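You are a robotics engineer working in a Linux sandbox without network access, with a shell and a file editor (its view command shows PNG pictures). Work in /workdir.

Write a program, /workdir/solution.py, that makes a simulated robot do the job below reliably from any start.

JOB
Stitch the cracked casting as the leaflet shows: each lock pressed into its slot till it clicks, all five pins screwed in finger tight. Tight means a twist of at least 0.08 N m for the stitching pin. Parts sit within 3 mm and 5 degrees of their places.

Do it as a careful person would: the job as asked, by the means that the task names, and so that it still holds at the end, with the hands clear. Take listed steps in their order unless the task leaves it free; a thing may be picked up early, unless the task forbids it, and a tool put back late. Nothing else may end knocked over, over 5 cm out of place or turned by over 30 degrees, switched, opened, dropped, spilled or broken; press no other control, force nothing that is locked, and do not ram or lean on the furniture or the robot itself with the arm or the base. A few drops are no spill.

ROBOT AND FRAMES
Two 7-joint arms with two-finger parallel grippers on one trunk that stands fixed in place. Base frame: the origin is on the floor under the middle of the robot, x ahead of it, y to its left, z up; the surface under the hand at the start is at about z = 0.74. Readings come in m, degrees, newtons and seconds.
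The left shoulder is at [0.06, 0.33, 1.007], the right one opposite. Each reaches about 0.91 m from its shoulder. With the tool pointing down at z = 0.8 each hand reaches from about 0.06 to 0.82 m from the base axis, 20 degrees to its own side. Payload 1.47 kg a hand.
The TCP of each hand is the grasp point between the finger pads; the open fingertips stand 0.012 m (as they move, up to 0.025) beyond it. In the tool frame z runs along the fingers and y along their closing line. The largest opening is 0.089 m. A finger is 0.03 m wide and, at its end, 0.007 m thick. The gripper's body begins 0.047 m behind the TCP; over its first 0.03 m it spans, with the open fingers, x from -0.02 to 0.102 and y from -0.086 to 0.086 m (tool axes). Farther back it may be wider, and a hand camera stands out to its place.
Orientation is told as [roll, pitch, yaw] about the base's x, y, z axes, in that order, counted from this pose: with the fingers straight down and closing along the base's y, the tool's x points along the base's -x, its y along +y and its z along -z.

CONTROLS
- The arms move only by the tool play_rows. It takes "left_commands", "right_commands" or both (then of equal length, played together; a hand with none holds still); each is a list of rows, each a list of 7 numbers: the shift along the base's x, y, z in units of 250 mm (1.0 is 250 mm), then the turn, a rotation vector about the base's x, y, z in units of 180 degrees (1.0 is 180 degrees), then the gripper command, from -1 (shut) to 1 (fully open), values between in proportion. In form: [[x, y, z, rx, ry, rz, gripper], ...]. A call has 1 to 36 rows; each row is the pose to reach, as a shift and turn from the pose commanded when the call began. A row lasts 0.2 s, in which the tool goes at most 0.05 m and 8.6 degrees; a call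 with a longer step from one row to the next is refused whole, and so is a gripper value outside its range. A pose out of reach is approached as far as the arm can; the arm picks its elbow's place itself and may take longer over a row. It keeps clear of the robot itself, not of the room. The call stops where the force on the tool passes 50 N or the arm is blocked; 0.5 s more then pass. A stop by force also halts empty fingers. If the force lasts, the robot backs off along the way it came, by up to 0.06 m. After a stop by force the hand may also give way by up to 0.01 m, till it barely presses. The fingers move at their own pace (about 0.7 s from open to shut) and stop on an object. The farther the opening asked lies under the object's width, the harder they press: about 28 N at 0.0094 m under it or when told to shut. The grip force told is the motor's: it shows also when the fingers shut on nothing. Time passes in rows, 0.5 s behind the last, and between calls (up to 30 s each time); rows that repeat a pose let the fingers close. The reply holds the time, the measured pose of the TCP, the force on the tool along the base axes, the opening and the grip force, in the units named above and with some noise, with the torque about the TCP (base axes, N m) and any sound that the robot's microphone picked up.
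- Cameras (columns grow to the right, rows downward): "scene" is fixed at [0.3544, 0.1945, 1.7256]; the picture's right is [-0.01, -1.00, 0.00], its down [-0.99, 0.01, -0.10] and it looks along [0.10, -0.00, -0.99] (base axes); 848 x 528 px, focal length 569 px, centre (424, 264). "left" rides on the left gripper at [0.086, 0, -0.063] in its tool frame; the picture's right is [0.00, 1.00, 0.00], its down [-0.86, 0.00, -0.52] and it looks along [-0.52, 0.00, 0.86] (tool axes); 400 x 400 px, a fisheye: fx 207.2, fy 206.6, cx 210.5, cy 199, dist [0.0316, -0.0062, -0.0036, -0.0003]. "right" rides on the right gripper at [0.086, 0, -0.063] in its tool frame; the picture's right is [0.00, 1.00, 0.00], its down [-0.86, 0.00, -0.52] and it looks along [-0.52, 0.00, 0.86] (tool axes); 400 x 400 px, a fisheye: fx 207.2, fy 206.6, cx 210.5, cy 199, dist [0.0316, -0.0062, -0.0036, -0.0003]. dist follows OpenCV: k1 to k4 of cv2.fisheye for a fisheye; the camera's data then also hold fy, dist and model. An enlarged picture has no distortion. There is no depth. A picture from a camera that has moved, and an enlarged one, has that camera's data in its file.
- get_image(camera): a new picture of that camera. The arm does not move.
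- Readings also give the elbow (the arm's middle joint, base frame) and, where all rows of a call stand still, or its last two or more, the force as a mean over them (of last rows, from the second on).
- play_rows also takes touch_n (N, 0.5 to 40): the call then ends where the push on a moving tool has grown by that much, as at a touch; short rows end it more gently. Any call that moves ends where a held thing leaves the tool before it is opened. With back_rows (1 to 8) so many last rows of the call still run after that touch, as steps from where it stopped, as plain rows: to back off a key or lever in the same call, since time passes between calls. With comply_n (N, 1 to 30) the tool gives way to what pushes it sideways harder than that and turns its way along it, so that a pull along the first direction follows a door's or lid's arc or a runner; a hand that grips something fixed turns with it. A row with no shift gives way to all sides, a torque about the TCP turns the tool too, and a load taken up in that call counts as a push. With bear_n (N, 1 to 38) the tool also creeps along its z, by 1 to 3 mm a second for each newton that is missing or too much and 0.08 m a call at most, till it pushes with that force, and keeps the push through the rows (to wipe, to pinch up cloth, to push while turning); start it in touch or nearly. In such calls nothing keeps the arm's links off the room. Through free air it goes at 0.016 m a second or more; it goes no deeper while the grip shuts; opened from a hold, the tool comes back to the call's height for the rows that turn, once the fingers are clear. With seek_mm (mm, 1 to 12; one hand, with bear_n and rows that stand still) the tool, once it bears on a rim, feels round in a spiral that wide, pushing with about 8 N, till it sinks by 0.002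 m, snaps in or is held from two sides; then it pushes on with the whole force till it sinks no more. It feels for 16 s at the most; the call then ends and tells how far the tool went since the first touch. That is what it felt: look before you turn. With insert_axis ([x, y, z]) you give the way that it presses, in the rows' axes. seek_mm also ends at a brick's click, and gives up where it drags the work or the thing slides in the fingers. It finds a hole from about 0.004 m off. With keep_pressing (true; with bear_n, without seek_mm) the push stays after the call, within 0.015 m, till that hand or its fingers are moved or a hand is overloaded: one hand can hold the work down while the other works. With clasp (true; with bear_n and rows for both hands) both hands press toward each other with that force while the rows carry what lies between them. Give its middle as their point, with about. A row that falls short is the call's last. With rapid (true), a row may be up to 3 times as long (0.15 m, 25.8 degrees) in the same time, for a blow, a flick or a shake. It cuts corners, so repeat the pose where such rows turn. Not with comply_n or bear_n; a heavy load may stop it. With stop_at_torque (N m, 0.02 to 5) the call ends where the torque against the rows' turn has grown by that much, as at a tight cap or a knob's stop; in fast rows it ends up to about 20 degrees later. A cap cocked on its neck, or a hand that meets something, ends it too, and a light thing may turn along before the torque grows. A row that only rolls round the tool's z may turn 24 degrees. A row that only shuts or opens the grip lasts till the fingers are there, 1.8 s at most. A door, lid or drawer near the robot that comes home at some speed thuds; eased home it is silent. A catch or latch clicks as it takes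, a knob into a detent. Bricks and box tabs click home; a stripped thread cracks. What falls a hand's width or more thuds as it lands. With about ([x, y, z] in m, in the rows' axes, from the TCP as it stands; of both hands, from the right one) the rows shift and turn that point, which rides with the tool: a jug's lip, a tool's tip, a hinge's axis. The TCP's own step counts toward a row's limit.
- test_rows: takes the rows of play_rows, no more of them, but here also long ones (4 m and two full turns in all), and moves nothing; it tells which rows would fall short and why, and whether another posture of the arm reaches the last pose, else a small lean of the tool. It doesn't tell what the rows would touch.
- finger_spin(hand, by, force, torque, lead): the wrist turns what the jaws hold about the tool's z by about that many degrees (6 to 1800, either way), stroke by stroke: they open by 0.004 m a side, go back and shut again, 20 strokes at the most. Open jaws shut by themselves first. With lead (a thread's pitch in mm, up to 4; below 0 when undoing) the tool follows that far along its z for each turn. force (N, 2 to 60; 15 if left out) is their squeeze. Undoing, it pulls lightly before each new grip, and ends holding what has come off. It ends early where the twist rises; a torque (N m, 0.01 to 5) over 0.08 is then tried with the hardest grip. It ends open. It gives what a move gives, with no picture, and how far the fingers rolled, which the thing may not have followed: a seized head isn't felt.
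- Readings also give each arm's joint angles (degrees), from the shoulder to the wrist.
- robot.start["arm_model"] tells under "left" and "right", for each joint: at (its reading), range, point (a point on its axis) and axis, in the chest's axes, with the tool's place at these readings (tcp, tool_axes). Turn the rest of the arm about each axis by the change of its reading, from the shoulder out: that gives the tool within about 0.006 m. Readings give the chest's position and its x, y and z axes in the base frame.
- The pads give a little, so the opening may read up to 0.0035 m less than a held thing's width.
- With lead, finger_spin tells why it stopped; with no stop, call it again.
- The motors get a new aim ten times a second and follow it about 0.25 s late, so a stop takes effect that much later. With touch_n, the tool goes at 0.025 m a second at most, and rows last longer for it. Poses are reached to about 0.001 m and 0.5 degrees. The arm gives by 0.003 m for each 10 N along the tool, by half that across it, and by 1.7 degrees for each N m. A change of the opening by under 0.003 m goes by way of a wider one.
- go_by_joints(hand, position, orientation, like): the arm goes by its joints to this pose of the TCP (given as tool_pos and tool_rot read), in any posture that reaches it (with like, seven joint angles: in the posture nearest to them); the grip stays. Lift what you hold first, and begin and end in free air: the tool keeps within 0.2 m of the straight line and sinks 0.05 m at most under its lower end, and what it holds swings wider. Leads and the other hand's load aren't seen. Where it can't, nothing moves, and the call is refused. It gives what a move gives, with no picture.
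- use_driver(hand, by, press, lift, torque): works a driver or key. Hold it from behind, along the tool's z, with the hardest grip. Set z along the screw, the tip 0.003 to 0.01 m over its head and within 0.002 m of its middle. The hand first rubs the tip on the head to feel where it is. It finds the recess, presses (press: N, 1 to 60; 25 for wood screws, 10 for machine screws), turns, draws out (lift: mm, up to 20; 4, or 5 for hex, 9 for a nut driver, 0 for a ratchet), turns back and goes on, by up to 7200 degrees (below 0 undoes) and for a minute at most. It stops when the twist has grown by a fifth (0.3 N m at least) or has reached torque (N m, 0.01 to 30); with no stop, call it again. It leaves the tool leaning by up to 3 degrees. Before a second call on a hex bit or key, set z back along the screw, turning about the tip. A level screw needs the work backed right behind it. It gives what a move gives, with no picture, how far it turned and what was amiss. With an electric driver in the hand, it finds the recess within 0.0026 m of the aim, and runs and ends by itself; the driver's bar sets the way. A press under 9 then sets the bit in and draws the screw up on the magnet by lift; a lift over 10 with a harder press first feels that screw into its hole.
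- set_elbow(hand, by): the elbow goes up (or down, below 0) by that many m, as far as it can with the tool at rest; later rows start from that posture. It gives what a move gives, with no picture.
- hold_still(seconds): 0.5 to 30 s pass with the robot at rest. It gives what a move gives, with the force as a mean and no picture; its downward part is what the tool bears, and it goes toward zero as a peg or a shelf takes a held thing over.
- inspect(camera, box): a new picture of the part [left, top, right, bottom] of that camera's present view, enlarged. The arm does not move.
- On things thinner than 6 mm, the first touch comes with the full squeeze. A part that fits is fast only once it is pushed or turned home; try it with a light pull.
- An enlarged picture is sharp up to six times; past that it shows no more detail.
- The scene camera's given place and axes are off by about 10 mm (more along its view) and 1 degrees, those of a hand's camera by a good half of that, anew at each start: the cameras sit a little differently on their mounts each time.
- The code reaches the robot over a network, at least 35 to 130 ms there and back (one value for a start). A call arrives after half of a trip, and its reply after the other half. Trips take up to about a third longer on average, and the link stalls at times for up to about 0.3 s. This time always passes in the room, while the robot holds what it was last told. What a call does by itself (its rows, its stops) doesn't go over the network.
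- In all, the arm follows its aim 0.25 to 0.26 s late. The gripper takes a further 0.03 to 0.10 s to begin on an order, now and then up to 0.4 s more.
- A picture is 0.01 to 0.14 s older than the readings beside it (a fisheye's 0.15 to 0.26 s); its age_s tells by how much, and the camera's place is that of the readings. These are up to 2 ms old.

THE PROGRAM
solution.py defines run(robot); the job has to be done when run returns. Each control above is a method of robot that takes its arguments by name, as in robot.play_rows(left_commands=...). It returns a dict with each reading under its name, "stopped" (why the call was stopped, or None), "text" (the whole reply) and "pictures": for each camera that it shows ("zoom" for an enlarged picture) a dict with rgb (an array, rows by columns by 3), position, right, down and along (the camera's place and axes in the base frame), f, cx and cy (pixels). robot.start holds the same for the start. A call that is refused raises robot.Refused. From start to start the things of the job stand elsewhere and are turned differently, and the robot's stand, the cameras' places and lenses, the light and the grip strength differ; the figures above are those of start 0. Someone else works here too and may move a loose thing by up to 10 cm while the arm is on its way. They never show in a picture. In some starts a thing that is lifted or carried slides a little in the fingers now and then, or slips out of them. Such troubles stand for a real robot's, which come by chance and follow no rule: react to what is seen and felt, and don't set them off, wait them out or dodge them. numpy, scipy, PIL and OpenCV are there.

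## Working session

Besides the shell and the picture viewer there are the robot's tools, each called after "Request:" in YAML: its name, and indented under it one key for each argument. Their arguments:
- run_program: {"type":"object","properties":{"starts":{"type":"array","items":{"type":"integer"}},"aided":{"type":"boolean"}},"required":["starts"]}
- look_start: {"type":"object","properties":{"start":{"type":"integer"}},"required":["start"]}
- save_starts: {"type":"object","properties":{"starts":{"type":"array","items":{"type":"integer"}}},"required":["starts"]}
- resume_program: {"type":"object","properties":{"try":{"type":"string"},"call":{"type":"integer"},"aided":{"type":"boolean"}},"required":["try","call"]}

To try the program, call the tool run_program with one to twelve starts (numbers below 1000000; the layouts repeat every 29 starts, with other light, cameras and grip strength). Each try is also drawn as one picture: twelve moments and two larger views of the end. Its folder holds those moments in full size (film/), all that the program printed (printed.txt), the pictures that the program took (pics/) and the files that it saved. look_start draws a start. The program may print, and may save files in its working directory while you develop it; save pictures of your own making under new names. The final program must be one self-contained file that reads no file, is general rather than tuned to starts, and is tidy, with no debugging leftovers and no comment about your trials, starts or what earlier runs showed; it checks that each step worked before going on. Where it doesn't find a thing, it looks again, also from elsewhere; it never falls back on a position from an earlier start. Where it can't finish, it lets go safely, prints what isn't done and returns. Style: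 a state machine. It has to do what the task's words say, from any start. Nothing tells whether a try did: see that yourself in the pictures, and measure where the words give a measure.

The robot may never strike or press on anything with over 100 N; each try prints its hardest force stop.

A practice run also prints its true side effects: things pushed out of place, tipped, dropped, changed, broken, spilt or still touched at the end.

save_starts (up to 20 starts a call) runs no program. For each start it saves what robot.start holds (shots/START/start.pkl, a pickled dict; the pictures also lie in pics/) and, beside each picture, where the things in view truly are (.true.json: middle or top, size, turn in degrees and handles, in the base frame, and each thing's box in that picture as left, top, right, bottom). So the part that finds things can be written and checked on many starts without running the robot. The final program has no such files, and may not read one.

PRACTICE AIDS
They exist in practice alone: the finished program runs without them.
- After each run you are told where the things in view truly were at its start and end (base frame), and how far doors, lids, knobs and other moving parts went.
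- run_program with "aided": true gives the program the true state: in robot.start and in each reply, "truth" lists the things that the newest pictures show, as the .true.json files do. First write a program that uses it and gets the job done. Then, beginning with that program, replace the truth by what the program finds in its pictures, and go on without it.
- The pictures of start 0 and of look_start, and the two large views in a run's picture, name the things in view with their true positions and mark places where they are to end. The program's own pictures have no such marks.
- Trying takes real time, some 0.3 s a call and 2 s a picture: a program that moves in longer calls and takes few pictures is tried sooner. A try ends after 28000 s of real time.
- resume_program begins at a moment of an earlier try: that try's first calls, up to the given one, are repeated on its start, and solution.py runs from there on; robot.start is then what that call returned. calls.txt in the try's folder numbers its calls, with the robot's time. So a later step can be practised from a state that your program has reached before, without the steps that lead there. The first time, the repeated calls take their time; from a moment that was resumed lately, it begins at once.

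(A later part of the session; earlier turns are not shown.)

```bash
cd /workdir; for s in 17 3 22; do echo "#### $s"; grep -E "== (PICK|SET_DOWN|INSERT|PULL)|   grip |!!!|locate_held|heard" runs/022_start$s/log.txt | grep -v "== PICK" | sed -E 's/like [0-9.]+ //; s/cpu.*//' | cut -c1-215 | awk '{k=$2 $3 $4 $5; if($2=="grip"){if(prev!="")pg=$0; else pg=$0; prev=$0; next} if(prev!=""){print prev; prev=""} print}' | grep -v "heard" | head -75; done
```

```text
#### 17
  139.6    grip left long lock (0.6036 0.5486 0.7480|0.0 0.0 169.0) sup 0.51 cost 14.7 width 0.0760 open 0.089 pitch 55 bank 0 held [-7.9  0.  15.8] 
  171.5    locate_held ('long lock (0.4682 0.4517 0.7738|89.8 -0.1 -149.6) sup 0.50', 'moved', [-0.0, 0.2, 0.1], [-0.1, 0.2, -0.2], 'TRUE long s err [ 0.2 -0.3 -0.2] yaw 30.0 tilt 90') 0.1s
  171.5 == SET_DOWN left call 91 done 0
  207.8    grip left long lock (0.4657 0.4573 0.7461|-92.6 -1.6 39.0) sup 0.75 cost 42.5 width 0.0160 open 0.032 pitch -0 bank 3 held [-33.    0.   23.3] 
  242.5    locate_held ('long lock (0.5256 0.4828 0.7647|-92.6 -1.6 128.9) sup 0.90', 'moved', [0.0, -0.1, 0.4], [0.0, 0.0, -0.2], 'TRUE long s err [-0.4  0.8  0.7] yaw -28.0 tilt 90') 0.1s
  242.5 == SET_DOWN left call 121 done 0
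  292.8    grip left long lock (0.5274 0.4809 0.7451|-90.0 0.0 128.6) sup 0.62 cost 25.1 width 0.0760 open 0.089 pitch 55 bank 0 held [-10.4   0.   17.5] 
  335.0    locate_held ('long lock (0.4952 0.4522 0.7726|-0.2 0.1 149.9) sup 0.46', 'moved', [0.5, -0.4, 0.8], [-0.0, 0.1, -0.0], 'TRUE long s err [-0.8  0.2 -0.4] yaw 60.0 tilt 0') 0.1s
  335.0 == SET_DOWN left call 150 done 0
  355.0    grip left long lock (0.4975 0.4527 0.7478|0.0 0.0 149.5) sup 0.72 cost 1.8 width 0.0100 open 0.026 pitch 0 bank 0 held [ 0.   0.  23.4] 
  369.8    locate_held ('long lock (0.5794 0.2411 0.7947|-0.0 0.3 0.4) sup 0.62', 'moved', [-0.1, -0.0, -0.0], [-0.0, 0.0, -0.3], 'TRUE long s err [ 0.4  0.1 -0.3] yaw -90.0 tilt 0') 0.1s
  369.8 == INSERT left call 173 done 0
  392.4    grip left long lock (0.7456 0.5508 0.7481|0.0 0.0 -0.4) sup 0.68 cost 8.5 width 0.0100 open 0.026 pitch 0 bank 0 held [33.   0.  23.4] 
  399.6 !!! PICK: the fingers shut to 0 mm, not on the long lock
  415.8    grip left long lock (0.7669 0.6002 0.7482|0.0 0.0 -0.3) sup 0.62 cost 11.9 width 0.0100 open 0.026 pitch 12 bank 0 held [32.3  0.  34.3] 
  429.6    locate_held ('long lock (0.5776 0.2844 0.7941|0.0 0.1 0.2) sup 0.70', 'moved', [0.3, 0.0, 1.0], [0.1, -0.3, -0.3], 'TRUE long s err [-0.4 -0.6 -0.9] yaw 90.0 tilt 1') 0.1s
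  429.6 == INSERT left call 212 done 1
  481.9    grip left medium lock (0.4122 0.3546 0.7478|0.0 0.0 176.3) sup 0.80 cost 25.8 width 0.0528 open 0.069 pitch 0 bank 0 held [ 0.   0.  19.9] 
  509.9    locate_held ('medium lock (0.4054 0.3623 0.7655|-0.4 0.3 179.9) sup 0.81', 'moved', [-0.3, 0.1, 0.6], [-0.0, -0.5, 0.0], 'TRUE medium err [ 0.4  0.3 -0.5] yaw 91.0 tilt 0') 0.1s
  509.9 == SET_DOWN left call 240 done 2
  531.1    grip left medium lock (0.4071 0.3617 0.7479|0.0 0.0 1.2) sup 0.77 cost 2.5 width 0.0100 open 0.026 pitch 0 bank 0 held [-6.   0.  23.4] 
  544.0    locate_held ('medium lock (0.5710 0.3240 0.7933|-0.1 -0.0 0.1) sup 0.44', 'moved', [-0.0, -0.1, 1.4], [-0.0, 0.0, -0.2], 'TRUE medium err [ 0.   0.  -0.7] yaw 90.0 tilt 2') 0.1s
  544.0 == INSERT left call 262 done 2
  559.1 !!! staging step skipped 3 0
  649.0    grip left medium lock (0.5845 0.3997 0.7480|0.0 0.0 102.8) sup 0.86 cost 27.4 width 0.0528 open 0.061 pitch 0 bank 0 held [ 0.   0.  19.9] 
  684.2    locate_held ('medium lock (0.5853 0.4209 0.7662|0.8 -0.4 119.8) sup 0.66', 'moved', [-0.3, 0.1, 0.7], [0.0, -0.4, 0.0], 'TRUE medium err [-0.7 -0.1 -0.8] yaw 30.0 tilt 1') 0.1s
  684.2 == SET_DOWN left call 305 done 3
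  701.1    grip left medium lock (0.5871 0.4221 0.7479|0.0 0.0 120.8) sup 0.79 cost 2.1 width 0.0100 open 0.026 pitch 0 bank 0 held [ 0.   0.  23.4] 
  716.4    locate_held ('medium lock (0.5918 0.1971 0.7955|-0.0 -0.2 -0.2) sup 0.58', 'moved', [-0.2, -0.1, -0.6], [0.0, 0.2, -0.3], 'TRUE medium err [-0.2  0.1 -0.5] yaw -90.0 tilt 0') 0.1s
  716.4 == INSERT left call 327 done 3
  767.7    grip left short lock (0.3923 0.5004 0.7473|0.0 0.0 28.7) sup 0.90 cost 13.4 width 0.0320 open 0.048 pitch -35 bank -0 held [ 2.7  0.  26. ] 
  786.8 !!! CARRY: there is nowhere to put the short lock
  787.9 !!! CARRY: there is nowhere to put the short lock
  787.9 !!! CARRY: there is nowhere to put the short lock
  787.9 !!! CARRY: there is nowhere to put the short lock
  787.9 == SET_DOWN left call 350 done 4
  809.4    grip left short lock (0.3927 0.4999 0.7479|0.0 0.0 28.8) sup 0.85 cost 1.9 width 0.0100 open 0.026 pitch 0 bank 0 held [ 6.   0.  23.4] 
  820.1 !!! CARRY: the short lock has slipped out
  840.7    grip left short lock (0.4366 0.3202 0.7448|90.0 0.0 -3.6) sup 0.85 cost 3.8 width 0.0160 open 0.032 pitch 0 bank 0 held [ 6.   0.  22.4] 
  854.2    locate_held ('short lock (0.5053 0.2416 0.7619|89.7 0.0 -0.4) sup 0.49', 'moved', [-0.0, 0.1, 0.2], [0.0, -0.0, 0.0], 'TRUE short  err [-0.7 -0.4 -0.1] yaw 92.0 tilt 89') 0.1s
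  854.2 == SET_DOWN left call 393 done 4
  867.0    grip left short lock (0.5068 0.2388 0.7449|90.0 0.0 -0.6) sup 0.73 cost 39.7 width 0.0160 open 0.032 pitch -24 bank 0 held [11.1  0.  22.7] 
  908.0 !!! EXAMINE: the short lock is not where it was
  917.2    grip left short lock (0.5071 0.2388 0.7450|-90.0 0.0 179.8) sup 0.52 cost 39.6 width 0.0160 open 0.032 pitch -24 bank -0 held [11.1  0.  22.7] 
  957.0 !!! EXAMINE: the short lock is not where it was
  977.6    grip left short lock (0.5065 0.2389 0.7449|-90.0 0.0 179.5) sup 0.81 cost 39.8 width 0.0160 open 0.032 pitch -24 bank -0 held [11.1  0.  22.7] 
 1017.5 !!! EXAMINE: the short lock is not where it was
 1037.2    grip left short lock (0.5065 0.2385 0.7449|-90.0 0.0 -179.8) sup 0.76 cost 39.7 width 0.0160 open 0.032 pitch -24 bank -0 held [11.1  0.  22.7] 
 1076.9 !!! EXAMINE: the short lock is not where it was
 1095.7    grip left short lock (0.5063 0.2387 0.7449|90.0 0.0 -0.2) sup 0.79 cost 39.6 width 0.0160 open 0.032 pitch -24 bank 0 held [11.1 -0.  22.7] 
 1135.7 !!! EXAMINE: the short lock is not where it was
 1479.4    grip right short lock (0.5065 0.2389 0.7446|90.0 0.0 -0.1) sup 0.93 cost 39.4 width 0.0160 open 0.032 pitch -12 bank -0 held [ 0.5  0.  24.6] 
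 1504.8    locate_held ('short lock (0.4051 0.2129 0.7647|90.3 0.1 -59.9) sup 1.00', 'moved', [-0.2, 0.0, -0.5], [-0.0, 0.3, -0.0], 'TRUE short  err [ 0.1 -0.1 -0.3] yaw 171.0 tilt 90') 0.1s
 1504.8 == SET_DOWN right call 669 done 4
 1563.0    grip right short lock (0.4054 0.2122 0.7449|-90.0 0.0 120.2) sup 0.78 cost 24.7 width 0.0320 open 0.048 pitch 55 bank 0 held [-10.4  -0.   25.2] 
 1601.6    locate_held ('short lock (0.4072 0.0325 0.7738|-0.3 0.2 89.7) sup 0.58', 'moved', [0.5, -0.3, 0.8], [-0.0, 0.2, -0.0], 'TRUE short  err [ 0.2  0.5 -0.2] yaw -1.0 tilt 0') 0.1s
 1601.6 == SET_DOWN right call 697 done 4
 1621.7    grip right short lock (0.4056 0.0311 0.7480|0.0 0.0 89.4) sup 0.87 cost 2.4 width 0.0100 open 0.026 pitch 0 bank 0 held [ 0.   0.  23.4] 
 1636.5    locate_held ('short lock (0.5865 0.1156 0.7952|0.2 0.2 179.8) sup 0.89', 'moved', [-0.1, 0.1, -0.2], [-0.0, 0.1, 0.0], 'TRUE short  err [ 0.5 -0.4  0.2] yaw 90.0 tilt 0') 0.1s
 1636.5 == INSERT right call 720 done 4
 1655.4 !!! staging step skipped 5 0
 1744.9    grip left short lock (0.6976 0.3226 0.7481|0.0 0.0 -13.5) sup 0.78 cost 18.7 width 0.0314 open 0.047 pitch 0 bank 0 held [11.   0.  22.2] 
 1790.2    locate_held ('short lock (0.5114 0.1991 0.7663|-0.1 -0.2 -74.9) sup 0.90', 'moved', [-0.0, 0.1, 0.6], [0.0, -0.3, -0.3], 'TRUE short  err [-0.6  0.1 -0.7] yaw -165.0 tilt 0') 0.1s
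 1790.2 == SET_DOWN left call 760 done 5
 1842.6    grip left short lock (0.5148 0.1996 0.7480|0.0 0.0 104.8) sup 0.53 cost 33.9 width 0.0314 open 0.047 pitch 0 bank 0 held [11.   0.  22.2] 
 1883.3    locate_held ('short lock (0.4358 0.1530 0.7661|0.2 -0.4 90.1) sup 0.82', 'moved', [-0.3, 0.1, 0.3], [0.0, -0.2, 0.1], 'TRUE short  err [-0.2  0.   0.1] yaw -179.0 tilt 0') 0.1s
 1883.3 == SET_DOWN left call 789 done 5
 1902.2    grip left short lock (0.4372 0.1517 0.7480|0.0 0.0 91.1) sup 0.80 cost 1.9 width 0.0100 open 0.026 pitch 0 bank 0 held [ 0.   0.  23.4] 
 1914.3    locate_held ('short lock (0.5876 0.1580 0.7956|-0.1 0.2 -0.2) sup 0.86', 'moved', [-0.1, 0.0, -0.1], [-0.0, 0.1, -0.1], 'TRUE short  err [ 0.6  0.  -0.4] yaw 90.0 tilt 0') 0.1s
 1914.3 == INSERT left call 811 done 5
 1933.4 !!! staging step skipped 6 0
 1983.4    grip left pin (0.4939 0.0580 0.7709|0.0 0.0 31.0) sup 0.99 cost 3.1 width 0.0125 open 0.029 pitch 0 bank 0 held [ 0.   0.  20.9] 
 1998.4    locate_held ('pin (0.5763 0.3022 0.8143|0.2 0.3 118.7) sup 0.94', 'moved', [-0.1, -0.0, 0.1], [0.0, -0.2, 0.9], 'TRUE stitch err [ 0.3  0.1 -0.5] yaw -90.0 tilt 0') 0.1s
 1998.4 == INSERT left call 847 done 6
 2091.0 !!! staging step skipped 7 0
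#### 3
  131.3    grip left long lock (0.7273 0.3043 0.7476|0.0 0.0 43.3) sup 0.84 cost 13.4 width 0.0760 open 0.089 pitch -35 bank 0 held [ 2.5  0.  18.1] 
  156.3    locate_held ('long lock (0.5484 0.3932 0.7726|90.2 0.1 30.4) sup 0.96', 'moved', [-1.0, 0.1, 0.5], [0.1, 0.1, -0.1], 'TRUE long s err [-0.6  0.2 -2.4] yaw 149.0 tilt 90') 0.1s
  156.3 == SET_DOWN left call 79 done 0
  188.4    grip left long lock (0.5483 0.3901 0.7451|90.0 0.0 30.3) sup 0.80 cost 42.5 width 0.0160 open 0.032 pitch 0 bank 0 held [-33.   -0.   22.4] 
  217.6    locate_held ('long lock (0.6987 0.3622 0.7626|90.0 -0.7 -59.4) sup 0.98', 'moved', [-0.1, 0.1, 0.1], [0.0, 0.4, -0.1], 'TRUE long s err [-0.3  0.2 -0.4] yaw -35.0 tilt 90') 0.1s
  217.6 == SET_DOWN left call 110 done 0
  267.2    grip left long lock (0.6986 0.3608 0.7448|-90.0 0.0 120.5) sup 0.92 cost 25.1 width 0.0760 open 0.089 pitch 55 bank -0 held [-10.5   0.   17.6] 
  311.0    locate_held ('long lock (0.6683 0.2709 0.7727|-0.5 -0.2 149.7) sup 0.68', 'moved', [0.0, 0.5, 0.6], [0.1, 0.5, 0.1], 'TRUE long s err [ 0.3 -1.1 -0.3] yaw -120.0 tilt 0') 0.1s
  311.0 == SET_DOWN left call 138 done 0
  328.9    grip left long lock (0.6676 0.2733 0.7479|0.0 0.0 149.9) sup 0.72 cost 1.6 width 0.0100 open 0.026 pitch 0 bank 0 held [ 0.   0.  23.4] 
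  339.4    locate_held ('long lock (0.6286 0.1336 0.7955|0.2 -0.2 179.8) sup 0.64', 'moved', [-0.0, -0.2, 0.2], [-0.0, -0.2, -0.1], 'TRUE long s err [-0.4 -0.4 -0.5] yaw -90.0 tilt 0') 0.1s
  339.4 == INSERT left call 159 done 0
  362.8    grip left long lock (0.4658 0.0944 0.7479|0.0 0.0 48.7) sup 0.70 cost 8.7 width 0.0100 open 0.026 pitch 0 bank 0 held [33.   0.  23.4] 
  375.0    locate_held ('long lock (0.6297 0.0912 0.7958|-0.3 0.5 0.0) sup 0.74', 'moved', [0.2, -0.2, -0.1], [-0.0, -0.4, -0.0], 'TRUE long s err [-0.3  0.2 -0.2] yaw 90.0 tilt 0') 0.1s
  375.0 == INSERT left call 184 done 1
  425.2    grip left medium lock (0.4751 0.2744 0.7478|0.0 0.0 163.8) sup 0.86 cost 25.9 width 0.0528 open 0.069 pitch 0 bank 0 held [ 0.   0.  19.9] 
  456.5    locate_held ('medium lock (0.4885 0.2396 0.7658|0.5 -0.0 150.0) sup 0.82', 'moved', [-0.3, 0.1, 0.2], [0.0, -0.5, 0.0], 'TRUE medium err [-0.5 -0.4 -0.2] yaw 61.0 tilt 1') 0.1s
  456.5 == SET_DOWN left call 210 done 2
  475.2    grip left medium lock (0.4887 0.2436 0.7481|0.0 0.0 151.3) sup 0.80 cost 1.5 width 0.0100 open 0.026 pitch 0 bank 0 held [ 0.   0.  23.4] 
  486.9    locate_held ('medium lock (0.6233 0.1750 0.7957|0.2 -0.5 -179.9) sup 0.67', 'moved', [0.0, -0.1, 0.0], [-0.0, -0.1, -0.2], 'TRUE medium err [-0.7  0.  -0.3] yaw 90.0 tilt 1') 0.1s
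  486.9 == INSERT left call 234 done 2
  536.8    grip left medium lock (0.5248 0.0293 0.7482|0.0 0.0 79.8) sup 0.67 cost 18.1 width 0.0540 open 0.062 pitch 55 bank 0 held [-7.9  0.  21. ] 
  571.1    locate_held ('medium lock (0.4892 0.2714 0.7729|90.5 -0.2 120.1) sup 0.76', 'moved', [0.3, 0.1, 0.4], [-0.1, -0.3, -0.1], 'TRUE medium err [ 0.2  0.4 -0.1] yaw -25.0 tilt 90') 0.1s
  571.1 == SET_DOWN left call 257 done 3
  619.8    grip left medium lock (0.4897 0.2728 0.7448|90.0 0.0 120.2) sup 0.88 cost 49.1 width 0.0560 open 0.072 pitch 0 bank 0 held [ 0.   0.  19.4] 
  656.6    locate_held ('medium lock (0.5178 0.3013 0.7644|89.5 -0.0 -59.3) sup 1.00', 'moved', [-0.3, -0.1, 0.1], [0.0, 0.3, -0.1], 'TRUE medium err [ 0.8  0.3 -0.6] yaw -7.0 tilt 90') 0.1s
  656.6 == SET_DOWN left call 285 done 3
  713.0    grip left medium lock (0.5177 0.3014 0.7450|-90.0 0.0 120.4) sup 0.81 cost 24.9 width 0.0540 open 0.070 pitch 55 bank -0 held [-10.4  -0.   22.7] 
  758.2    locate_held ('medium lock (0.5169 0.2431 0.7718|0.0 -0.3 150.0) sup 0.46', 'moved', [0.5, -0.2, 0.7], [0.0, 0.1, 0.0], 'TRUE medium err [-0.1  0.1 -0.2] yaw 60.0 tilt 0') 0.1s
  758.2 == SET_DOWN left call 316 done 3
  777.8    grip left medium lock (0.5182 0.2418 0.7482|0.0 0.0 150.3) sup 0.82 cost 1.6 width 0.0100 open 0.026 pitch 0 bank 0 held [ 0.   0.  23.4] 
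  789.9    locate_held ('medium lock (0.6431 0.0473 0.7942|-0.1 0.3 179.8) sup 0.80', 'moved', [-0.2, -0.2, 0.4], [0.0, 0.2, -0.0], 'TRUE medium err [ 0.1  0.3 -0.8] yaw 90.0 tilt 0') 0.1s
  789.9 == INSERT left call 339 done 3
  840.7    grip left short lock (0.6308 0.3545 0.7481|0.0 0.0 88.9) sup 0.76 cost 14.3 width 0.0320 open 0.048 pitch 55 bank 0 held [-7.9  0.  23.5] 
  869.8    locate_held ('short lock (0.5481 0.3627 0.7727|90.1 -0.1 90.1) sup 0.71', 'moved', [0.1, -0.0, 0.1], [-0.0, -0.2, -0.0], 'TRUE short  err [ 0.1 -0.3 -0.3] yaw 66.0 tilt 90') 0.1s
  869.8 == SET_DOWN left call 364 done 4
  892.0    grip left short lock (0.5488 0.3625 0.7452|90.0 0.0 93.4) sup 0.90 cost 4.3 width 0.0160 open 0.032 pitch 0 bank 0 held [ 6.  -0.  22.4] 
  908.7    locate_held ('short lock (0.5537 0.1104 0.7613|90.1 -9.2 -0.2) sup 1.00', 'moved', [-2.3, 0.1, 0.4], [0.0, 9.1, -0.0], 'TRUE short  err [-2.3 -0.6 -0.7] yaw 77.0 tilt 91') 1.1s
  908.7 == SET_DOWN left call 394 done 4
  960.0    grip left short lock (0.5578 0.0897 0.7449|90.0 0.0 0.5) sup 0.50 cost 41.4 width 0.0160 open 0.032 pitch 0 bank 0 held [ 6.   0.  22.4] 
  996.6    locate_held ('short lock (0.4872 0.2734 0.7629|90.0 -0.2 -59.1) sup 0.97', 'moved', [-0.3, 0.0, -0.2], [0.0, 0.3, 0.0], 'TRUE short  err [ 0.2  0.4 -0.1] yaw 86.0 tilt 90') 0.1s
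  996.6 == SET_DOWN left call 423 done 4
 1051.5    grip left short lock (0.4891 0.2706 0.7448|-90.0 0.0 120.3) sup 0.86 cost 24.9 width 0.0320 open 0.048 pitch 55 bank 0 held [-10.5  -0.   25.3] 
 1089.3    locate_held ('short lock (0.4876 0.2422 0.7757|0.1 0.2 149.9) sup 0.47', 'moved', [0.3, -0.3, 0.5], [-0.0, 0.0, -0.0], 'TRUE short  err [-0.4  0.2 -0.3] yaw -120.0 tilt 0') 0.1s
 1089.3 == SET_DOWN left call 452 done 4
 1110.7    grip left short lock (0.4878 0.2434 0.7479|0.0 0.0 150.1) sup 0.90 cost 1.6 width 0.0100 open 0.026 pitch 0 bank 0 held [ 0.   0.  23.4] 
 1122.5    locate_held ('short lock (0.6372 0.0063 0.7968|0.1 0.2 -179.8) sup 0.90', 'moved', [-0.1, -0.1, 0.2], [0.0, 0.1, -0.1], 'TRUE short  err [ 0.2  0.3 -0.2] yaw -90.0 tilt 0') 0.0s
 1122.5 == INSERT left call 475 done 4
 1158.8    grip left short lock (0.4441 0.3897 0.7476|0.0 0.0 100.9) sup 0.93 cost 13.4 width 0.0320 open 0.048 pitch -35 bank -0 held [ 2.5 -0.  25.8] 
 1180.3 !!! CARRY: there is nowhere to put the short lock
 1181.4 !!! CARRY: there is nowhere to put the short lock
 1181.4 !!! CARRY: there is nowhere to put the short lock
 1181.4 !!! CARRY: there is nowhere to put the short lock
 1181.4 == SET_DOWN left call 498 done 5
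 1230.0    grip left short lock (0.4446 0.3901 0.7480|0.0 0.0 100.7) sup 0.93 cost 18.6 width 0.0314 open 0.047 pitch 0 bank 0 held [11.  -0.  22.2] 
 1271.3    locate_held ('short lock (0.5649 0.1085 0.7643|0.1 -0.3 74.6) sup 0.61', 'moved', [-0.0, 0.0, -0.1], [-0.0, -0.2, 0.3], 'TRUE short  err [-0.1  0.5 -0.7] yaw -15.0 tilt 0') 0.1s
 1271.3 == SET_DOWN left call 521 done 5
 1282.0    grip left short lock (0.5662 0.1096 0.7481|0.0 0.0 74.6) sup 0.74 cost 35.4 width 0.0314 open 0.047 pitch 0 bank 0 held [11.   0.  22.2] 
 1320.8 !!! EXAMINE: the short lock is not where it was
 1331.8    grip left short lock (0.5666 0.1098 0.7481|0.0 0.0 74.8) sup 0.85 cost 35.5 width 0.0314 open 0.047 pitch 0 bank 0 held [11.   0.  22.2] 
 1370.6 !!! EXAMINE: the short lock is not where it was
 1379.9    grip left short lock (0.5663 0.1099 0.7481|0.0 0.0 74.7) sup 0.85 cost 35.4 width 0.0314 open 0.047 pitch 0 bank 0 held [11.   0.  22.2] 
 1418.8 !!! EXAMINE: the short lock is not where it was
 1430.8    grip left short lock (0.5663 0.1098 0.7481|0.0 0.0 74.8) sup 0.79 cost 35.4 width 0.0314 open 0.047 pitch 0 bank 0 held [11.   0.  22.2] 
 1470.0 !!! EXAMINE: the short lock is not where it was
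 1480.8    grip left short lock (0.5662 0.1097 0.7481|0.0 0.0 74.5) sup 0.76 cost 35.4 width 0.0314 open 0.047 pitch 0 bank 0 held [11.   0.  22.2] 
 1520.4 !!! EXAMINE: the short lock is not where it was
 1707.3    grip right short lock (0.5664 0.1097 0.7478|0.0 0.0 75.1) sup 0.86 cost 30.0 width 0.0314 open 0.047 pitch 0 bank 0 held [-11.    0.   22.2] 
 1746.8    locate_held ('short lock (0.4891 0.0624 0.7639|-0.5 -0.3 59.9) sup 0.86', 'moved', [-0.2, 0.1, 0.6], [0.0, -0.3, 0.2], 'TRUE short  err [ 1.1  0.4 -1.1] yaw -30.0 tilt 1') 0.1s
 1746.8 == SET_DOWN right call 692 done 5
 1772.0    grip right short lock (0.4872 0.0626 0.7480|0.0 0.0 58.8) sup 0.85 cost 2.3 width 0.0100 open 0.026 pitch 0 bank 0 held [ 0.   0.  23.4] 
 1784.5    locate_held ('short lock (0.6376 -0.0347 0.7974|-0.2 -0.2 0.2) sup 0.86', 'moved', [-0.0, 0.2, 0.6], [-0.0, -0.0, 0.0], 'TRUE short  err [-0.4 -0.7 -0.6] yaw -90.0 tilt 0') 0.1s
 1784.5 == INSERT right call 716 done 5
 1802.0 !!! staging step skipped 6 0
 1858.4    grip left pin (0.5137 -0.0260 0.7710|0.0 0.0 -24.6) sup 1.00 cost 4.1 width 0.0125 open 0.029 pitch 0 bank 0 held [ 0.   0.  20.9] 
#### 22
  133.3    grip left long lock (0.3920 0.3807 0.7473|0.0 0.0 172.9) sup 0.84 cost 13.2 width 0.0760 open 0.089 pitch -35 bank 0 held [ 2.7  0.  18.4] 
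  152.8 !!! CARRY: there is nowhere to put the long lock
  153.9 !!! CARRY: there is nowhere to put the long lock
  153.9 !!! CARRY: there is nowhere to put the long lock
  153.9 !!! CARRY: there is nowhere to put the long lock
  153.9 == SET_DOWN left call 79 done 0
  174.3    grip left long lock (0.3919 0.3811 0.7480|0.0 0.0 172.5) sup 0.69 cost 8.5 width 0.0100 open 0.026 pitch 0 bank 0 held [-33.    0.   23.4] 
  185.8    locate_held ('long lock (0.5269 0.1874 0.7936|0.0 -0.2 -179.9) sup 0.67', 'moved', [-0.0, 0.2, -0.5], [-0.0, 0.0, -0.1], 'TRUE long s err [-0.1  0.4  0.6] yaw 90.0 tilt 0') 0.1s
  185.8 == INSERT left call 101 done 0
  207.6    grip left long lock (0.5025 0.3035 0.7479|0.0 0.0 164.9) sup 0.68 cost 8.5 width 0.0100 open 0.026 pitch 0 bank 0 held [-33.    0.   23.4] 
  219.6    locate_held ('long lock (0.5297 0.1415 0.7946|0.1 -0.2 179.9) sup 0.62', 'moved', [-0.0, -0.2, -0.3], [0.0, -0.0, 0.0], 'TRUE long s err [-0.3  0.5 -0.4] yaw 90.0 tilt 0') 0.1s
  219.6 == INSERT left call 129 done 1
  272.1    grip left medium lock (0.3896 0.0786 0.7477|0.0 0.0 -179.0) sup 0.80 cost 25.7 width 0.0528 open 0.069 pitch 0 bank 0 held [ 0.   0.  19.9] 
  296.5    locate_held ('medium lock (0.3869 0.0850 0.7637|-0.1 -0.1 -179.6) sup 0.88', 'moved', [-0.3, -0.0, 0.4], [0.0, -0.3, -0.0], 'TRUE medium err [-0.1  1.  -0.3] yaw -90.0 tilt 0') 0.1s
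  296.5 == SET_DOWN left call 156 done 2
  316.9    grip left medium lock (0.3875 0.0820 0.7479|0.0 0.0 -0.4) sup 0.82 cost 2.2 width 0.0100 open 0.026 pitch 0 bank 0 held [-6.   0.  23.4] 
  327.6    locate_held ('medium lock (0.5445 0.1026 0.7994|0.1 0.1 0.1) sup 0.80', 'moved', [-0.1, 0.1, 0.0], [0.0, 0.1, 0.1], 'TRUE medium err [-0.5 -0.4 -0.6] yaw -90.0 tilt 0') 0.1s
  327.6 == INSERT left call 178 done 2
  358.6    grip left medium lock (0.3509 0.1958 0.7471|0.0 0.0 156.6) sup 0.89 cost 13.4 width 0.0540 open 0.070 pitch -35 bank -0 held [ 2.8  0.  23.7] 
  378.3 !!! CARRY: there is nowhere to put the medium lock
  379.4 !!! CARRY: there is nowhere to put the medium lock
  379.4 !!! CARRY: there is nowhere to put the medium lock
  379.4 !!! CARRY: there is nowhere to put the medium lock
  379.4 == SET_DOWN left call 197 done 3
  416.6    grip left medium lock (0.3514 0.1972 0.7479|0.0 0.0 156.4) sup 0.77 cost 25.9 width 0.0528 open 0.069 pitch 0 bank 0 held [ 0.   0.  19.9] 
  448.0    locate_held ('medium lock (0.3832 0.1722 0.7653|0.7 0.0 150.6) sup 0.87', 'moved', [-0.4, -0.0, 0.7], [-0.0, -0.3, -0.4], 'TRUE medium err [-0.8 -0.8 -0.7] yaw 60.0 tilt 1') 0.1s
  448.0 == SET_DOWN left call 217 done 3
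  466.1    grip left medium lock (0.3873 0.1729 0.7479|0.0 0.0 149.3) sup 0.81 cost 1.4 width 0.0100 open 0.026 pitch 0 bank 0 held [ 0.   0.  23.4] 
  476.8    locate_held ('medium lock (0.5236 0.2261 0.7959|0.0 -0.3 179.6) sup 0.67', 'moved', [-0.0, 0.1, 0.0], [0.0, -0.1, 0.1], 'TRUE medium err [-0.4  0.1 -0.1] yaw 90.0 tilt 1') 0.1s
  476.8 == INSERT left call 240 done 3
  493.8    grip left short lock (0.5998 0.2732 0.7479|0.0 0.0 -3.7) sup 0.53 cost 13.7 width 0.0320 open 0.048 pitch -35 bank 0 held [ 2.4  0.  25.5] 
  527.2 !!! EXAMINE: the short lock here is not to be taken now
  558.2 !!! staging step skipped 4 0
  636.9    grip left short lock (0.7205 0.3844 0.7480|0.0 0.0 165.6) sup 0.79 cost 3.8 width 0.0100 open 0.026 pitch 12 bank 0 held [11.   0.  23.6] 
  650.0    locate_held ('short lock (0.4547 0.1594 0.7689|-0.0 -0.0 179.8) sup 0.92', 'moved', [-0.2, -0.2, 0.7], [0.0, -0.1, -0.1], 'TRUE short  err [-0.3  0.4 -0.1] yaw -90.0 tilt 0') 0.1s
  650.0 == SET_DOWN left call 292 done 4
  674.2    grip left short lock (0.4561 0.1619 0.7477|0.0 0.0 -179.2) sup 0.61 cost 4.3 width 0.0100 open 0.026 pitch -12 bank 0 held [11.   0.  23.4] 
  690.6    locate_held ('short lock (0.5388 0.0562 0.7980|-0.1 -0.1 -179.9) sup 0.75', 'moved', [-0.1, -0.2, -0.1], [-0.0, -0.0, -0.0], 'TRUE short  err [-0.2  0.2 -0. ] yaw -90.0 tilt 0') 0.1s
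  690.6 == INSERT left call 321 done 4
  723.1 !!! staging step skipped 5 0
  780.6    grip left short lock (0.5995 0.2737 0.7478|0.0 0.0 -4.2) sup 0.94 cost 18.6 width 0.0314 open 0.047 pitch 0 bank 0 held [11.  -0.  22.2] 
  825.3    locate_held ('short lock (0.4632 0.1404 0.7659|0.2 -0.1 105.2) sup 0.69', 'moved', [-0.1, -0.0, 0.4], [-0.0, -0.2, -0.3], 'TRUE short  err [ 0.2  0.4 -0.1] yaw 16.0 tilt 0') 0.1s
  825.3 == SET_DOWN left call 354 done 5
  875.0    grip left short lock (0.4639 0.1400 0.7479|0.0 0.0 105.9) sup 0.92 cost 31.7 width 0.0314 open 0.047 pitch 0 bank 0 held [-11.   -0.   22.2] 
  914.4    locate_held ('short lock (0.3875 0.1146 0.7656|-0.4 -0.2 119.7) sup 0.72', 'moved', [-0.1, -0.0, -0.2], [-0.0, -0.3, -0.1], 'TRUE short  err [-0.5 -0.4 -0.4] yaw 30.0 tilt 1') 0.1s
  914.4 == SET_DOWN left call 375 done 5
  939.3    grip left short lock (0.3860 0.1125 0.7481|0.0 0.0 120.9) sup 0.83 cost 1.7 width 0.0100 open 0.026 pitch 0 bank 0 held [ 0.   0.  23.4] 
  950.8    locate_held ('short lock (0.5366 0.0163 0.7929|0.0 -0.1 179.5) sup 0.86', 'moved', [-0.0, 0.0, 0.5], [0.0, -0.0, 0.1], 'TRUE short  err [-0.4  0.3 -0.1] yaw 90.0 tilt 0') 0.1s
  950.8 == INSERT left call 397 done 5
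  967.7 !!! staging step skipped 6 0
 1016.1    grip left pin (0.6321 0.0130 0.7709|0.0 0.0 2.7) sup 1.00 cost 2.9 width 0.0125 open 0.029 pitch 0 bank 0 held [ 0.   0.  20.9] 
 1029.0    locate_held ('pin (0.5236 0.2052 0.8156|0.2 -0.4 99.1) sup 0.99', 'moved', [-0.1, 0.0, 0.0], [-0.0, -0.2, 0.9], 'TRUE stitch err [-0.5  0.3 -0.2] yaw 10.0 tilt 1') 0.1s
 1029.0 == INSERT left call 432 done 6
 1117.2 !!! staging step skipped 7 0
 1176.5    grip left pin (0.4234 0.0237 0.7709|0.0 0.0 5.9) sup 0.99 cost 3.7 width 0.0125 open 0.029 pitch 0 bank 0 held [ 0.   0.  20.9] 
 1191.4    locate_held ('pin (0.4646 0.0805 0.7901|0.1 0.2 -61.5) sup 0.99', 'moved', [-0.1, -0.0, -0.0], [-0.0, -0.1, 2.3], 'TRUE stitch err [-0.5  0.5 -0.7] yaw -149.0 tilt 1') 0.1s
 1191.4 == SET_DOWN left call 499 done 7
 1208.4    grip left pin (0.4662 0.0793 0.7710|0.0 0.0 3.3) sup 0.90 cost 3.0 width 0.0125 open 0.029 pitch 0 bank 0 held [ 0.   0.  20.9] 
 1218.6    locate_held ('pin (0.5281 0.1637 0.8123|-0.2 -0.2 19.8) sup 0.97', 'moved', [-0.1, -0.0, 0.0], [-0.0, -0.2, 0.8], 'TRUE stitch err [ 0.2 -0.3 -0.4] yaw -129.0 tilt 1') 0.1s
 1218.6 == INSERT left call 522 done 7
 1311.2 !!! Not done: pin 3, pin 4, pin 5
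```

```bash
cd /workdir && grep -n -i "force" runs/022_start3/log.txt | grep -v "touch\|torque" | cut -c1-330 | head; awk '$1>=866 && $1<=909' runs/022_start17/log.txt | cut -c1-260; echo; awk '$1>=1281 && $1<=1321' runs/022_start3/log.txt | cut -c1-260
```

```text
  867.0    401 l hold_   [0.5063, 0.1635, 0.9294] [0.1, 9.9, -90.2] w 0.0884 F [0.4, -0.3, 0.2] Mz -0.02 j7 75/115 
  867.0    look 80 call 402 None
  867.0    look 81 call 403 [0.507 0.239 0.755]
  867.0    locate ('short lock (0.5068 0.2388 0.7449|90.0 0.0 -0.6) like 0.82 sup 0.73', 'TRUE short  err [ 0.8 -0.2 -0.1] yaw 90.0 tilt 90') 0.5s
  867.0    locate ('short lock (0.5068 0.2388 0.7449|90.0 0.0 -0.6) like 0.82 sup 0.73', 'TRUE short  err [ 0.8 -0.2 -0.1] yaw 90.0 tilt 90') 0.3s
  867.0    map casting (0.5821 0.2202 0.7660|0.0 0.0 -0.0) leaflet (0.7381 0.2195 0.7400|0.0 0.0 1.0) rack (0.5939 -0.0121 0.7490|0.0 0.0 177.0) mat ('(0.6461 0.2418 0.7400|0.0 0.0 -0.0)', array([0.3  , 0.374, 0.   ])) missing []
  867.0 == CHOOSE left call 403 done 4
  867.0    grip left short lock (0.5068 0.2388 0.7449|90.0 0.0 -0.6) like 0.82 sup 0.73 cost 39.7 width 0.0160 open 0.032 pitch -24 bank 0 held [11.1  0.  22.7] cpu 27.0
  867.0 == EXAMINE left call 403 done 4
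  901.1    405 l play_ 13  [0.506, 0.2388, 0.835] [-0.3, -24.2, 179.5] w 0.0322 F [-0.2, -0.1, 0.1] Mz 0.0 j7 -19/9 
  902.3    406 l hold_   [0.5061, 0.239, 0.8357] [-0.2, -24.1, 179.6] w 0.0322 F [-1.3, -0.5, 0.1] Mz -0.03 j7 -19/9 
  903.4    407 l hold_   [0.5061, 0.239, 0.8357] [-0.2, -24.1, 179.6] w 0.0322 F [-0.6, -0.3, 0.0] Mz 0.02 j7 -19/9 
  903.4    look 82 call 408 [0.507 0.239 0.745]
  903.4    locate (None, '') 0.5s
  905.7    410 l play_ 2  [0.507, 0.2901, 0.8566] [-0.1, -24.1, 179.6] w 0.0322 F [0.3, -0.8, 0.3] Mz -0.01 j7 -24/4 
  906.9    411 l hold_   [0.507, 0.2897, 0.8563] [-0.2, -24.1, 179.6] w 0.0322 F [0.1, 0.0, 0.0] Mz -0.01 j7 -24/4 
  908.0    412 l hold_   [0.507, 0.2897, 0.8563] [-0.2, -24.1, 179.6] w 0.0322 F [-0.3, -0.1, 0.3] Mz -0.01 j7 -24/4 
  908.0    look 83 call 413 [0.507 0.239 0.745]
  908.0    locate (None, '') 1.4s
  908.0 !!! EXAMINE: the short lock is not where it was
  908.0 == RECOVER left call 413 done 4
  908.0 == SEARCH left call 413 done 4

 1282.0    528 l hold_   [0.5659, 0.0355, 0.9297] [-0.4, 9.8, -90.1] w 0.0891 F [0.8, -0.4, 0.3] Mz -0.02 j7 102/124 
 1282.0    look 96 call 529 None
 1282.0    look 97 call 530 [0.566 0.109 0.755]
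 1282.0    locate ('short lock (0.5662 0.1096 0.7481|0.0 0.0 74.6) like 0.99 sup 0.74', 'TRUE short  err [ 0.2 -0.4  0.1] yaw -15.0 tilt 0') 0.4s
 1282.0    locate ('short lock (0.5662 0.1096 0.7481|0.0 0.0 74.6) like 0.99 sup 0.74', 'TRUE short  err [ 0.2 -0.4  0.1] yaw -15.0 tilt 0') 0.4s
 1282.0    map casting (0.6322 0.0704 0.7660|0.0 0.0 0.0) leaflet (0.7920 0.0706 0.7400|0.0 0.0 -1.0) rack (0.6441 -0.1658 0.7490|0.0 0.0 3.0) mat ('(0.6980 0.0923 0.7400|0.0 0.0 0.0)', array([0.298, 0.374, 0.   ])) missing []
 1282.0 == CHOOSE left call 530 done 5
 1282.0    grip left short lock (0.5662 0.1096 0.7481|0.0 0.0 74.6) like 0.99 sup 0.74 cost 35.4 width 0.0314 open 0.047 pitch 0 bank 0 held [11.   0.  22.2] cpu 109.4
 1282.0 == EXAMINE left call 530 done 5
 1315.8    532 l play_ 13  [0.5557, 0.109, 0.8349] [0.0, 0.2, 177.6] w 0.0475 F [0.9, 0.0, -0.4] Mz -0.03 j7 2/22 
 1316.8    533 l hold_   [0.5556, 0.1091, 0.8348] [0.0, 0.2, 177.8] w 0.0475 F [0.0, 0.8, 0.3] Mz -0.01 j7 2/22 
 1316.8    look 98 call 534 [0.566 0.11  0.748]
 1316.8    locate (None, '') 0.3s
 1319.8    536 l play_ 2  [0.5572, 0.1599, 0.8544] [0.0, 0.2, 177.8] w 0.0475 F [0.3, 0.4, 0.2] Mz 0.01 j7 -1/17 
 1320.8    537 l hold_   [0.5572, 0.1599, 0.8544] [0.0, 0.2, 177.8] w 0.0475 F [-0.5, 0.2, -0.3] Mz -0.01 j7 -1/17 
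 1320.8    look 99 call 538 [0.566 0.11  0.748]
 1320.8    locate (None, '') 1.7s
 1320.8 !!! EXAMINE: the short lock is not where it was
 1320.8 == RECOVER left call 538 done 5
 1320.8 == SEARCH left call 538 done 5
```

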